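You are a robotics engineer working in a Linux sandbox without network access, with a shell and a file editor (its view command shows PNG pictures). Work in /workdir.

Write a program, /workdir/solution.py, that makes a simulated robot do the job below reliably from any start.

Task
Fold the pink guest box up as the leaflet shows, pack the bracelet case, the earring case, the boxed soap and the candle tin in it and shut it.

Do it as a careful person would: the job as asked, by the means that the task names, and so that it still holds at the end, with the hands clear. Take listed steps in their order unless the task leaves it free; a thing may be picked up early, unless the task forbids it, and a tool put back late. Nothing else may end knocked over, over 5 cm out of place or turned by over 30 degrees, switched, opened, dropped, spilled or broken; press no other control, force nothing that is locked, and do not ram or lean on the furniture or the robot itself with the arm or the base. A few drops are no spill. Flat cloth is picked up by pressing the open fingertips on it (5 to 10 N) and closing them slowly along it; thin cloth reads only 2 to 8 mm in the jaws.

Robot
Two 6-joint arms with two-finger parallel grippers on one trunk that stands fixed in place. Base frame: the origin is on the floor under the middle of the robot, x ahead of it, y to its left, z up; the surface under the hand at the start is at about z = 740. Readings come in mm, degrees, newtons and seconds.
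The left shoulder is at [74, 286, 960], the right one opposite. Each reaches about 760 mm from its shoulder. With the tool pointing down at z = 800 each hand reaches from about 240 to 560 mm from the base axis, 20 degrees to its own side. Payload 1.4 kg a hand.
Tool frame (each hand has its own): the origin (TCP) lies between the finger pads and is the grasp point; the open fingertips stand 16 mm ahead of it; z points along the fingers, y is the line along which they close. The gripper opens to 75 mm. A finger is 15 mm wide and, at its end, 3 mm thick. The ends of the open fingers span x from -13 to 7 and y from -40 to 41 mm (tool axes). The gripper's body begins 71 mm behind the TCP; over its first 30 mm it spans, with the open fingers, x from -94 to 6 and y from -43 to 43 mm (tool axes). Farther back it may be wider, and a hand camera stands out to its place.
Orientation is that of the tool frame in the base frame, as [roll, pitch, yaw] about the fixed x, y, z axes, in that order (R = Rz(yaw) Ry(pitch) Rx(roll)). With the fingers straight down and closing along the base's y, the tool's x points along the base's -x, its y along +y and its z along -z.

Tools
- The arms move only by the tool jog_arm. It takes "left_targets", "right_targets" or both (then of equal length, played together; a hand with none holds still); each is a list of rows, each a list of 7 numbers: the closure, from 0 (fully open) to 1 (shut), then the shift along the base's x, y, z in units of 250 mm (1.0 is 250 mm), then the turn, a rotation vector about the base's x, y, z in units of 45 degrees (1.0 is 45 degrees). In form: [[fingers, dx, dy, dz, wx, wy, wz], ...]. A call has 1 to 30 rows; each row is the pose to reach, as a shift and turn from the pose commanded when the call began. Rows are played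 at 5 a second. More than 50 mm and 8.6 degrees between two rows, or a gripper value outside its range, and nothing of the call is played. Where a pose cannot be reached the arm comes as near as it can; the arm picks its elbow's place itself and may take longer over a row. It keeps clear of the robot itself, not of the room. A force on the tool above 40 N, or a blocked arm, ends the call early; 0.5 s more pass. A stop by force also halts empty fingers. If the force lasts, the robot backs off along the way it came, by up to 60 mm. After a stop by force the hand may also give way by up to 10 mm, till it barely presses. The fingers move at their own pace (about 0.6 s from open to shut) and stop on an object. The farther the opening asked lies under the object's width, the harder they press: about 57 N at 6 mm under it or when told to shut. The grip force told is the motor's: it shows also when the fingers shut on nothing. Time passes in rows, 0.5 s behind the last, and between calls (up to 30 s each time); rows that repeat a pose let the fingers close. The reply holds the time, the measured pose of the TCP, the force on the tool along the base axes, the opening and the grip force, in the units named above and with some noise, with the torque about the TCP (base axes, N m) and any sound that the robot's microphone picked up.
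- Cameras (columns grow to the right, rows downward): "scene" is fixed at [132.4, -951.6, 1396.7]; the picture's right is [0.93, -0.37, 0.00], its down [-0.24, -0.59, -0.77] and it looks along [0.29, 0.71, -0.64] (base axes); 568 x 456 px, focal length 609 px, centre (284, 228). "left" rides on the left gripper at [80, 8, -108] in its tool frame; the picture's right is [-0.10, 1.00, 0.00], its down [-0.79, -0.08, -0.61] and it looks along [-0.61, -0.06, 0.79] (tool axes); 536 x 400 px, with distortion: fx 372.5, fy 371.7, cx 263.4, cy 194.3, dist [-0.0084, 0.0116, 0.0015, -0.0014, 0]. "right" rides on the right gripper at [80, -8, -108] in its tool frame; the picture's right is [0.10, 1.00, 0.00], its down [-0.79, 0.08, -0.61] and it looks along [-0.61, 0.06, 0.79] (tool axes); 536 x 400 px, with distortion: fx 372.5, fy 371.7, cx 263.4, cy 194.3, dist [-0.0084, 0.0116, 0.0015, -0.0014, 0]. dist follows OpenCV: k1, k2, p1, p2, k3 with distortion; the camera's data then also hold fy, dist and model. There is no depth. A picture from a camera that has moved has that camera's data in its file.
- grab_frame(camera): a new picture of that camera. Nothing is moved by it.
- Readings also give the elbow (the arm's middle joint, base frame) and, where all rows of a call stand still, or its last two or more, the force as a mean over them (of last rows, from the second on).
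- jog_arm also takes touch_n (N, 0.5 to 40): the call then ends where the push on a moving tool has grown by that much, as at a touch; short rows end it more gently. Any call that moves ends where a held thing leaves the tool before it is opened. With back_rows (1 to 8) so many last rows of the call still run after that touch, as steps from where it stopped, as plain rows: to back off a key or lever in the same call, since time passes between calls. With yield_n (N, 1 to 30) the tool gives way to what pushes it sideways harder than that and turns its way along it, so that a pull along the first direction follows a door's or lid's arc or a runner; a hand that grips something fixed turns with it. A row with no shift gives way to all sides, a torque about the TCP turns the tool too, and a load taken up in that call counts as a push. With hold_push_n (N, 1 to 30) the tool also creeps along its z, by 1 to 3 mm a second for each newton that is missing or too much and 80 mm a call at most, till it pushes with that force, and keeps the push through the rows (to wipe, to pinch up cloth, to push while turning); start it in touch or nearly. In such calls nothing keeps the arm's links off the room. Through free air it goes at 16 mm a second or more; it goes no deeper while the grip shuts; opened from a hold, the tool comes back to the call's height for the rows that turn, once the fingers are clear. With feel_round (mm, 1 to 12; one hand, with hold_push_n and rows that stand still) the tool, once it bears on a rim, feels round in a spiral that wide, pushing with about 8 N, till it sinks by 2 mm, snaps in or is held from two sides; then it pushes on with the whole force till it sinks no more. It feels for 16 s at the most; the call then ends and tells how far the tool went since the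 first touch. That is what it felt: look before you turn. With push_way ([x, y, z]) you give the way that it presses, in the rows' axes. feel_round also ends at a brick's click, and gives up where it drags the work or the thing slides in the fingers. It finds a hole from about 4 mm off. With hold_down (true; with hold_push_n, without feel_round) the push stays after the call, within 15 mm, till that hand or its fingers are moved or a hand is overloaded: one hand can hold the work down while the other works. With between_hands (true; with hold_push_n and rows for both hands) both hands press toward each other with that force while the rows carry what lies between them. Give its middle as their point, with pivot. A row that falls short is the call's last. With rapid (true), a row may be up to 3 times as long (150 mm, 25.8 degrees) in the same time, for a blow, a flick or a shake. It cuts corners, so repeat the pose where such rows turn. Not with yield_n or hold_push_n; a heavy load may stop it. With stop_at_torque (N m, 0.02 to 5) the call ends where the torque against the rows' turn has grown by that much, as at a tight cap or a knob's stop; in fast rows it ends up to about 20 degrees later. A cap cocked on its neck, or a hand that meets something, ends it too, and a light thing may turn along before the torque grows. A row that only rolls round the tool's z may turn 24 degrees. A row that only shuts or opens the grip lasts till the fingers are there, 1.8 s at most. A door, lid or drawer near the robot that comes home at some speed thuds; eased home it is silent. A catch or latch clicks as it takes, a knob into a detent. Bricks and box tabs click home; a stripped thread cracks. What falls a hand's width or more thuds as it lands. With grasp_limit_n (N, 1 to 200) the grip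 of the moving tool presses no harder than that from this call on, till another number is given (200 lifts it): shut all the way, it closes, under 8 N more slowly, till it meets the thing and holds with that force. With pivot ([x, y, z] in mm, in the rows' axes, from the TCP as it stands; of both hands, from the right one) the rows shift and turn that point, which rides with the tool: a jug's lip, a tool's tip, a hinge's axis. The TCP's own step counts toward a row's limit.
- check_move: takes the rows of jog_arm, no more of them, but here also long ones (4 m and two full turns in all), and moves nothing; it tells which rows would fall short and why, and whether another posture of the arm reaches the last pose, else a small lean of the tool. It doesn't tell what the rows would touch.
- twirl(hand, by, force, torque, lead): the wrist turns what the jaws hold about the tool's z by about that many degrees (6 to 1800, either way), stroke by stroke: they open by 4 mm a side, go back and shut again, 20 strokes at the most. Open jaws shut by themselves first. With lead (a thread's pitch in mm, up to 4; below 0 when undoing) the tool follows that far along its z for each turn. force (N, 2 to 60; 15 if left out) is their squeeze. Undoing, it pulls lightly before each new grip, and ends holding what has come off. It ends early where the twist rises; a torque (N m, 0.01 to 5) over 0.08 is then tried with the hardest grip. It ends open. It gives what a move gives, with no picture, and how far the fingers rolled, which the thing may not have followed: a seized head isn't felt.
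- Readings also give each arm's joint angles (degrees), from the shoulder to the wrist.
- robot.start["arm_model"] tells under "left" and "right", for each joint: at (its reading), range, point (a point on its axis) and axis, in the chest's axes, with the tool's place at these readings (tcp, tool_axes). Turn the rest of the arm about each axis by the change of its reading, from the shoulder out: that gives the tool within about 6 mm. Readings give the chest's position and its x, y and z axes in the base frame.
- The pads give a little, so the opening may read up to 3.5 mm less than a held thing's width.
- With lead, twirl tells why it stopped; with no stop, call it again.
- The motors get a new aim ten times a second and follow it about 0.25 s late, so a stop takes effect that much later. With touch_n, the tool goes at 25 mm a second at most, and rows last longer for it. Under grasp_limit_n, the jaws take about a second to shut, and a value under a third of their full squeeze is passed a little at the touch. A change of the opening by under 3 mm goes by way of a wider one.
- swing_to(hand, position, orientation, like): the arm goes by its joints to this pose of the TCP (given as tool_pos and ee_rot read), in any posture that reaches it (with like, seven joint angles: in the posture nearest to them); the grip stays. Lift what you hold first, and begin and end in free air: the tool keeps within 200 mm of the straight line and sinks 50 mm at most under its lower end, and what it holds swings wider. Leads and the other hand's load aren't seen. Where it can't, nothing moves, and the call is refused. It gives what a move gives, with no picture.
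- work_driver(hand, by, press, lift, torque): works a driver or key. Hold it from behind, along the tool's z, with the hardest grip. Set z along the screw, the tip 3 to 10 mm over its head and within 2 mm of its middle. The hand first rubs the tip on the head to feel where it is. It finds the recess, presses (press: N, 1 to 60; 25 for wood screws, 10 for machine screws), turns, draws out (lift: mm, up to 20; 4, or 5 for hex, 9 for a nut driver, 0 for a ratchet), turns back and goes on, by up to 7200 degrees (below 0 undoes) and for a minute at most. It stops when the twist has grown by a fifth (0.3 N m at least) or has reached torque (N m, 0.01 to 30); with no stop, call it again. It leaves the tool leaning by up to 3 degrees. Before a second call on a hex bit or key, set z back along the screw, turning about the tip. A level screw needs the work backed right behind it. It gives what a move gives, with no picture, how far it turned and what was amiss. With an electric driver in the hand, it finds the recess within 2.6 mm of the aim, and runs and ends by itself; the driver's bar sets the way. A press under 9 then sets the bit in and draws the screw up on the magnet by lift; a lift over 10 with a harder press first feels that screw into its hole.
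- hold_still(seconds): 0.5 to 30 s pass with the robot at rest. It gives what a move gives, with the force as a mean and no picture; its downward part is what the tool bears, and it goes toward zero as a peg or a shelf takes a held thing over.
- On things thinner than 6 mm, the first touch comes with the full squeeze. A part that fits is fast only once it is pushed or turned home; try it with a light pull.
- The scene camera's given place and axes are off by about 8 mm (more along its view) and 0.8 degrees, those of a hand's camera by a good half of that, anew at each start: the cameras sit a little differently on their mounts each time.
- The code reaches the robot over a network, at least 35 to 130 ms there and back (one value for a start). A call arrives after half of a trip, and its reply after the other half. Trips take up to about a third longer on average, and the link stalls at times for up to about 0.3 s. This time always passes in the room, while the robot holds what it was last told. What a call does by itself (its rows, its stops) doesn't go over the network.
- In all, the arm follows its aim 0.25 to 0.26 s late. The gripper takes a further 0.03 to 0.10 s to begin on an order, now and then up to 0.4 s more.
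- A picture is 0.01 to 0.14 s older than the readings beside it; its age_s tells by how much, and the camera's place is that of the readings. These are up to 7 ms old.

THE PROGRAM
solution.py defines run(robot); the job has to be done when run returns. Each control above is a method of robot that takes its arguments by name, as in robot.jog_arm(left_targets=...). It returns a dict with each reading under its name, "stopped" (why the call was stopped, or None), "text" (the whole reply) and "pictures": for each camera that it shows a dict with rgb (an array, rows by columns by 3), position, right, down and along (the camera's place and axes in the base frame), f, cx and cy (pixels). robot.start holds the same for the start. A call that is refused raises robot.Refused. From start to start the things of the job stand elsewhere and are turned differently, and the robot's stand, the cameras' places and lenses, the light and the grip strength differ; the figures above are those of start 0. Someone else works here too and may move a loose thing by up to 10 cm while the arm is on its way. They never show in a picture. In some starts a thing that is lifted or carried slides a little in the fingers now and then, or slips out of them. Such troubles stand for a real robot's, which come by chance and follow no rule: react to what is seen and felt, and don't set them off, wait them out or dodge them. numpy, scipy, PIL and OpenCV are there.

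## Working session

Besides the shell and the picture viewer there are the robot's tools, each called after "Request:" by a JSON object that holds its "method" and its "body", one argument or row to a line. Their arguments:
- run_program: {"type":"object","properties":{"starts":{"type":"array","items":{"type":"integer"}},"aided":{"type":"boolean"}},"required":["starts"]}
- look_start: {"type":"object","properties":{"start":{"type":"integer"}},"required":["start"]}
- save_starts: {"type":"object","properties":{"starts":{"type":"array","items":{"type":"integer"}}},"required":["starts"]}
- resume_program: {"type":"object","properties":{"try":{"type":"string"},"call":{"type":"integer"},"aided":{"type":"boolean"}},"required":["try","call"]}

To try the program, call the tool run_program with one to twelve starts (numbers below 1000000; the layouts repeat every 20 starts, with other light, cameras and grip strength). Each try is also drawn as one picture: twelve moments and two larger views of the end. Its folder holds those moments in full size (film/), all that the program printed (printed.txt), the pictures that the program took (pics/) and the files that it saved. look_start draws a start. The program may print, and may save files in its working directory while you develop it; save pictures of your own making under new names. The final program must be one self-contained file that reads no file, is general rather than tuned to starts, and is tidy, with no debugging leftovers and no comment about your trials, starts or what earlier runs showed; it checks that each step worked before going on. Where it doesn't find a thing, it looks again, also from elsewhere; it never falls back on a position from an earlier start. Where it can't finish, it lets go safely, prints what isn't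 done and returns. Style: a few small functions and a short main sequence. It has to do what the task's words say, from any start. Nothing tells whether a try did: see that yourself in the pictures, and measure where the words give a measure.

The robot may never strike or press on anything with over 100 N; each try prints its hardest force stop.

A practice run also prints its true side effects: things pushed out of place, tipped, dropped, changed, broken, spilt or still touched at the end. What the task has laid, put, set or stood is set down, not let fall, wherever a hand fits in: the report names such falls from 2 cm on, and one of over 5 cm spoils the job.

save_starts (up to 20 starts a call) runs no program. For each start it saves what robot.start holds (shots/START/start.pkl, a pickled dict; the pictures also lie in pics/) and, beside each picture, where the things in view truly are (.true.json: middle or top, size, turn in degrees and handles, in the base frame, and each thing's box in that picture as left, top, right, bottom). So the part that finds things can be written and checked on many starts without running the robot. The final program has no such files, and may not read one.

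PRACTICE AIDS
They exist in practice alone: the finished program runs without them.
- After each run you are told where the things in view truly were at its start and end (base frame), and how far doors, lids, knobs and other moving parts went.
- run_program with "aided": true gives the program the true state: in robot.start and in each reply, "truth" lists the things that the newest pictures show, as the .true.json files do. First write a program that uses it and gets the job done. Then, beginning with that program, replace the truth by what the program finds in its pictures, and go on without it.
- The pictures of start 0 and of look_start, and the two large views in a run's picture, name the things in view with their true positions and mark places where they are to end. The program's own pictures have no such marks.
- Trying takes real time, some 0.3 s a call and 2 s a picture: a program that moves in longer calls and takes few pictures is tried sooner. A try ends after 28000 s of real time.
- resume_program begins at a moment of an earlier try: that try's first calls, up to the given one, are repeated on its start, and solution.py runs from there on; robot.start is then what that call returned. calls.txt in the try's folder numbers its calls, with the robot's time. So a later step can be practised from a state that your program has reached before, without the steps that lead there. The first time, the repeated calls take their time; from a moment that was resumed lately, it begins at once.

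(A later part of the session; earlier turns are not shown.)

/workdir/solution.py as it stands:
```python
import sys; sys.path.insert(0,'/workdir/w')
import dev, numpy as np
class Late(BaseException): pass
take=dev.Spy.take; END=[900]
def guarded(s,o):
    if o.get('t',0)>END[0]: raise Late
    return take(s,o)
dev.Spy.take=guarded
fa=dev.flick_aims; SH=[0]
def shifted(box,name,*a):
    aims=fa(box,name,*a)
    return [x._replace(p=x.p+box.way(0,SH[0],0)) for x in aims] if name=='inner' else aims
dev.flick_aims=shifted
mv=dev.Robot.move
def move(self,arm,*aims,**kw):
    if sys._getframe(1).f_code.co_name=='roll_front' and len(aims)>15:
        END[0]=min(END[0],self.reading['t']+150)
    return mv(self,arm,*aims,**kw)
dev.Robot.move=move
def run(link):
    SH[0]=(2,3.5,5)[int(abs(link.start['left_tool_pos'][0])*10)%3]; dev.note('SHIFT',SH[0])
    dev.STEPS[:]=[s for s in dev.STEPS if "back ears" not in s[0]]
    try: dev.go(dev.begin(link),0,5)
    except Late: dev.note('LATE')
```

```bash
cd /workdir; cp w/sol_070.py solution.py; for k in 182 190 166; do echo == $k; grep -E "SHIFT|held|rolled|shut|down|RETRY" runs/071_start$k/log.txt | cut -c1-200 | tail -n 25; cat runs/071_start$k/printed.txt | tail -n 5; done
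```

```text
== 182
SHIFT 2
101 held [-1. -0.] 0  Sn=10 | l [-88.  66.   1.] off [18. -0.  2.] w 9 g 0 f [-2.  2. 12.]
111 held [ 4. -0.] -1  Sn=41 | l [-102.   71.   12.] off [ 4.  2. 13.] w 49 g 15 f [-1.  1. 16.]
142 held [-56.  -8.] 3  Sn=89 Sf=10 | l [20. 69.  0.] off [-24.   3.   1.] w 16 g 0 f [-2.  3. 18.]
RETRY HeldUp('stopped in row 30 (left hand): the arm was blocked (hand on something outside); the commanded pose is now the measured one') ['attempt', 'fold_sides', 'fold_up', 'sweep', 'move', 'move',
200 held [-80.  -8.] 5  Sf=87 T=8 I=3 | l [-113.  140.    3.] off [  3. -19.   4.] w 14 g 0 f [-3. -1. 14.]
211 held [-79. -10.] 5  T=37 I=20 | l [-115.  151.   16.] off [-0. -9. 18.] w 51 g 10 f [-1.  2. 16.]
249 rolled [-79. -10.] 5  Sf=89 Efn=89 Eff=89 F=81 T=88 I=18 | l [-102.   70.   49.] off [-1. -2. 34.] w 34 g 4 f [ 4.  0. 17.]
RETRY Failed('the inner wall did not roll in') ['attempt', 'fold_front', 'roll_front', 'lock_front']
268 rolled [-79. -10.] 5  F=75 T=81 I=31 | l [-99.  74.  48.] off [-1.  1. 34.] w 37 g 11 f [ 4. -1. 18.]
RETRY Failed('the inner wall did not roll in') ['attempt', 'fold_front', 'roll_front', 'lock_front']
RETRY Failed('the box does not look as expected') ['attempt', 'fold_front', 'see']
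308 rolled [-79. -10.] 5  Eff=89 F=75 T=78 I=36 | l [-100.   74.   48.] off [-2.  1. 33.] w 36 g 12 f [ 4.  1. 17.]
RETRY Failed('the inner wall did not roll in') ['attempt', 'fold_front', 'roll_front', 'lock_front']
== 190
238 shut [-37.   4.] 2 1 T=55 I=124 | l [-55.  92.   5.] off [ -1.  -1. -15.] w 8 g 51 f [ 8. -6. -9.]
239 down [-38.   4.] 2  T=60 I=120 | l [-54.  93.  -3.] off [-0. -0. -5.] w 9 g 12 f [-4.  2. 18.]
242 shut [-38.   4.] 2  T=57 I=123 | l [-55.  92.   5.] off [ -1.  -1. -10.] w 8 g 51 f [ 3. -4. -4.]
243 down [-38.   4.] 2  T=60 I=119 | l [-54.  93.  -1.] off [-0. -1. -3.] w 9 g 11 f [ 0. -1. 17.]
246 shut [-38.   4.] 2  T=57 I=123 | l [-55.  93.   3.] off [-1. -0. -8.] w 8 g 51 f [ 0. -1. -0.]
247 down [-38.   4.] 2  T=60 I=119 | l [-55.  93.  -3.] off [-0. -1. -5.] w 9 g 10 f [-0.  1. 18.]
250 shut [-38.   5.] 2  T=57 I=123 | l [-55.  93.   4.] off [ -1.  -0. -11.] w 8 g 52 f [ 6. -3.  0.]
251 down [-38.   5.] 2  T=60 I=119 | l [-54.  93.   0.] off [-0. -0. -2.] w 9 g 14 f [ 4. -2. 18.]
254 shut [-38.   5.] 2 2 T=57 I=123 B=2 | l [-56.  93.  11.] off [ -2.  -0. -15.] w 8 g 52 f [ 5. -5. -7.]
255 down [-38.   5.] 2  Sn=90 T=60 I=119 B=0 | l [-56.  94.   0.] off [-2.  0. -2.] w 8 g 18 f [-2. -0. 26.]
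258 shut [-39.   5.] 2  T=56 I=123 | l [-55.  94.  13.] off [ -1.   0. -13.] w 8 g 50 f [ 6. -6. -7.]
259 down [-39.   5.] 2  T=60 I=120 | l [-58.  96.   1.] off [-4.  3. -1.] w 9 g 23 f [-2.  0. 32.]
RETRY Failed('the tabs did not click home') ['attempt', 'fold_front', 'roll_front']
279 rolled [-39.   5.] 2  Efn=90 F=88 T=46 I=110 | l [-55.  87.  18.] off [-0. -1.  4.] w 25 g 0 f [-6.  3.  5.]
281 shut [-39.   5.] 2  F=91 T=56 I=123 | l [-56.  94.   8.] off [ -1.  -0. -12.] w 8 g 52 f [ 2. -2. -5.]
282 down [-39.   5.] 2  T=60 I=119 | l [-56.  94.  -1.] off [-1. -0. -3.] w 9 g 11 f [-1. -0. 16.]
285 shut [-39.   6.] 2  T=56 I=123 | l [-57.  94.   4.] off [ -1.  -0. -11.] w 9 g 52 f [ 3. -3. -5.]
286 down [-39.   6.] 2  T=60 I=119 | l [-56.  94.  -1.] off [-1. -0. -3.] w 9 g 10 f [-1.  0. 17.]
289 shut [-39.   6.] 2  T=56 I=123 | l [-56.  94.   3.] off [-1. -0. -8.] w 8 g 52 f [ 2. -2.  1.]
290 down [-39.   6.] 2  T=60 I=119 | l [-56.  94.  -0.] off [-1. -0. -2.] w 9 g 13 f [ 1. -2. 20.]
293 shut [-39.   6.] 2  T=56 I=123 | l [-56.  94.   4.] off [ -1.  -0. -11.] w 8 g 52 f [ 3. -4.  1.]
294 down [-39.   6.] 2  T=60 I=119 | l [-55.  93.  -0.] off [-0. -1. -2.] w 9 g 13 f [ 0.  0. 19.]
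297 shut [-39.   6.] 2 1 T=56 I=123 | l [-56.  94.  14.] off [ -0.  -0. -12.] w 8 g 52 f [ 2. -3. -5.]
298 down [-40.   6.] 2  T=60 I=119 | l [-57.  95.   6.] off [-2.  1.  4.] w 9 g 18 f [-0.  0. 29.]
301 shut [-40.   6.] 2 2 T=56 I=123 B=2 | l [-59.  94.  12.] off [ -3.  -1. -14.] w 8 g 52 f [ 2. -3. -6.]
== 166
SHIFT 3.5
100 held [-1. -0.] 0  Sn=8 | r [-86. -64.   1.] off [21.  2.  2.] w 13 g 0 f [-3. -2. 15.]
111 held [3. 1.] 0  Sn=41 | r [-105.  -64.   11.] off [ 4.  2. 12.] w 49 g 8 f [ 1.  2. 16.]
135 shut [4. 1.] 0   | l [-140.  205.    7.] off [1. 0. 1.] w 45 g 31 f [ 0. -1. -0.]
139 down [4. 1.] 0   | l [-102.  299.    7.] off [-1.  0. -1.] w 45 g 31 f [-0.  0.  4.]
154 held [-45.  21.] 0  Sf=8 | l [ 27. 105.  -5.] off [-32.   9.  -3.] w 0 g 42 f [-6.  2. 17.]
192 held [-54.  22.] 1  Sf=91 T=6 I=4 | l [-78. 173.   2.] off [  0. -19.   3.] w 11 g 0 f [ 1. -1. 11.]
203 held [-55.  23.] 0  T=25 I=34 | l [-78. 187.  16.] off [-2. -7. 17.] w 50 g 9 f [ 1.  0. 15.]
241 rolled [-55.  22.] 0  Sn=90 Efn=90 Eff=90 F=89 T=97 I=53 | l [-67. 103.  21.] off [ 1. -4.  7.] w 27 g 2 f [ 4. -3.  7.]
243 shut [-55.  22.] 0  T=71 I=109 | l [-69. 111.  11.] off [-1. -2. -9.] w 9 g 44 f [ 5. -3. -5.]
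244 down [-55.  22.] 0  T=83 I=97 | l [-69. 111.  -3.] off [ 0. -2. -5.] w 9 g 10 f [ 1. -1. 16.]
```

```bash
cd /workdir; diff -r p w/p_070; wc -l solution.py; grep -n "truth\|open(\|LOG\|log(" solution.py | head
```

```text
diff -r p/e_fold.py w/p_070/e_fold.py
295,297d294
<         # The crease that gives first takes all the bend.  A stroke from near the ridge to the edge makes it the outer one.
<         nearer = np.interp(wall + roll, [101, 139, 217], [0, 16, 0])
<         width -= nearer
300c297
<         aim = push_aim(ridge, out, 52 - nearer, wall + roll, R, finger, 10, inner, width)
---
>         aim = push_aim(ridge, out, 52, wall + roll, R, finger, 10, inner, width)
314c311
<     for squeeze, rise in ((8, 20), (10, 15), (10, 11), (12, 15), (17, 26), (20, 26)):
---
>     for squeeze, rise in ((8, 20), (10, 15), (10, 11), (12, 15)):
318c315
<         robot.shut(arm, squeeze, aim(88, rise, 0, 0, 5), aim(88, 2, 0, max(20, 1.6 * squeeze), 12))
---
>         robot.shut(arm, squeeze, aim(88, rise, 0, 0, 5), aim(88, 2, 0, 20, 12))
1994 solution.py
658:        red, green, blue = (np.log(self.rgb + 10) - np.float32(cast)).transpose(2, 0, 1)
```

```bash
cd /workdir; cp -r p w/p_071; rm -rf p; cp -r w/p_070 p; python3 w/build.py /tmp/chk.py; cmp /tmp/chk.py solution.py && echo same
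```

```text
1994 lines; undefined set() ; unused set() ; long []
same
```

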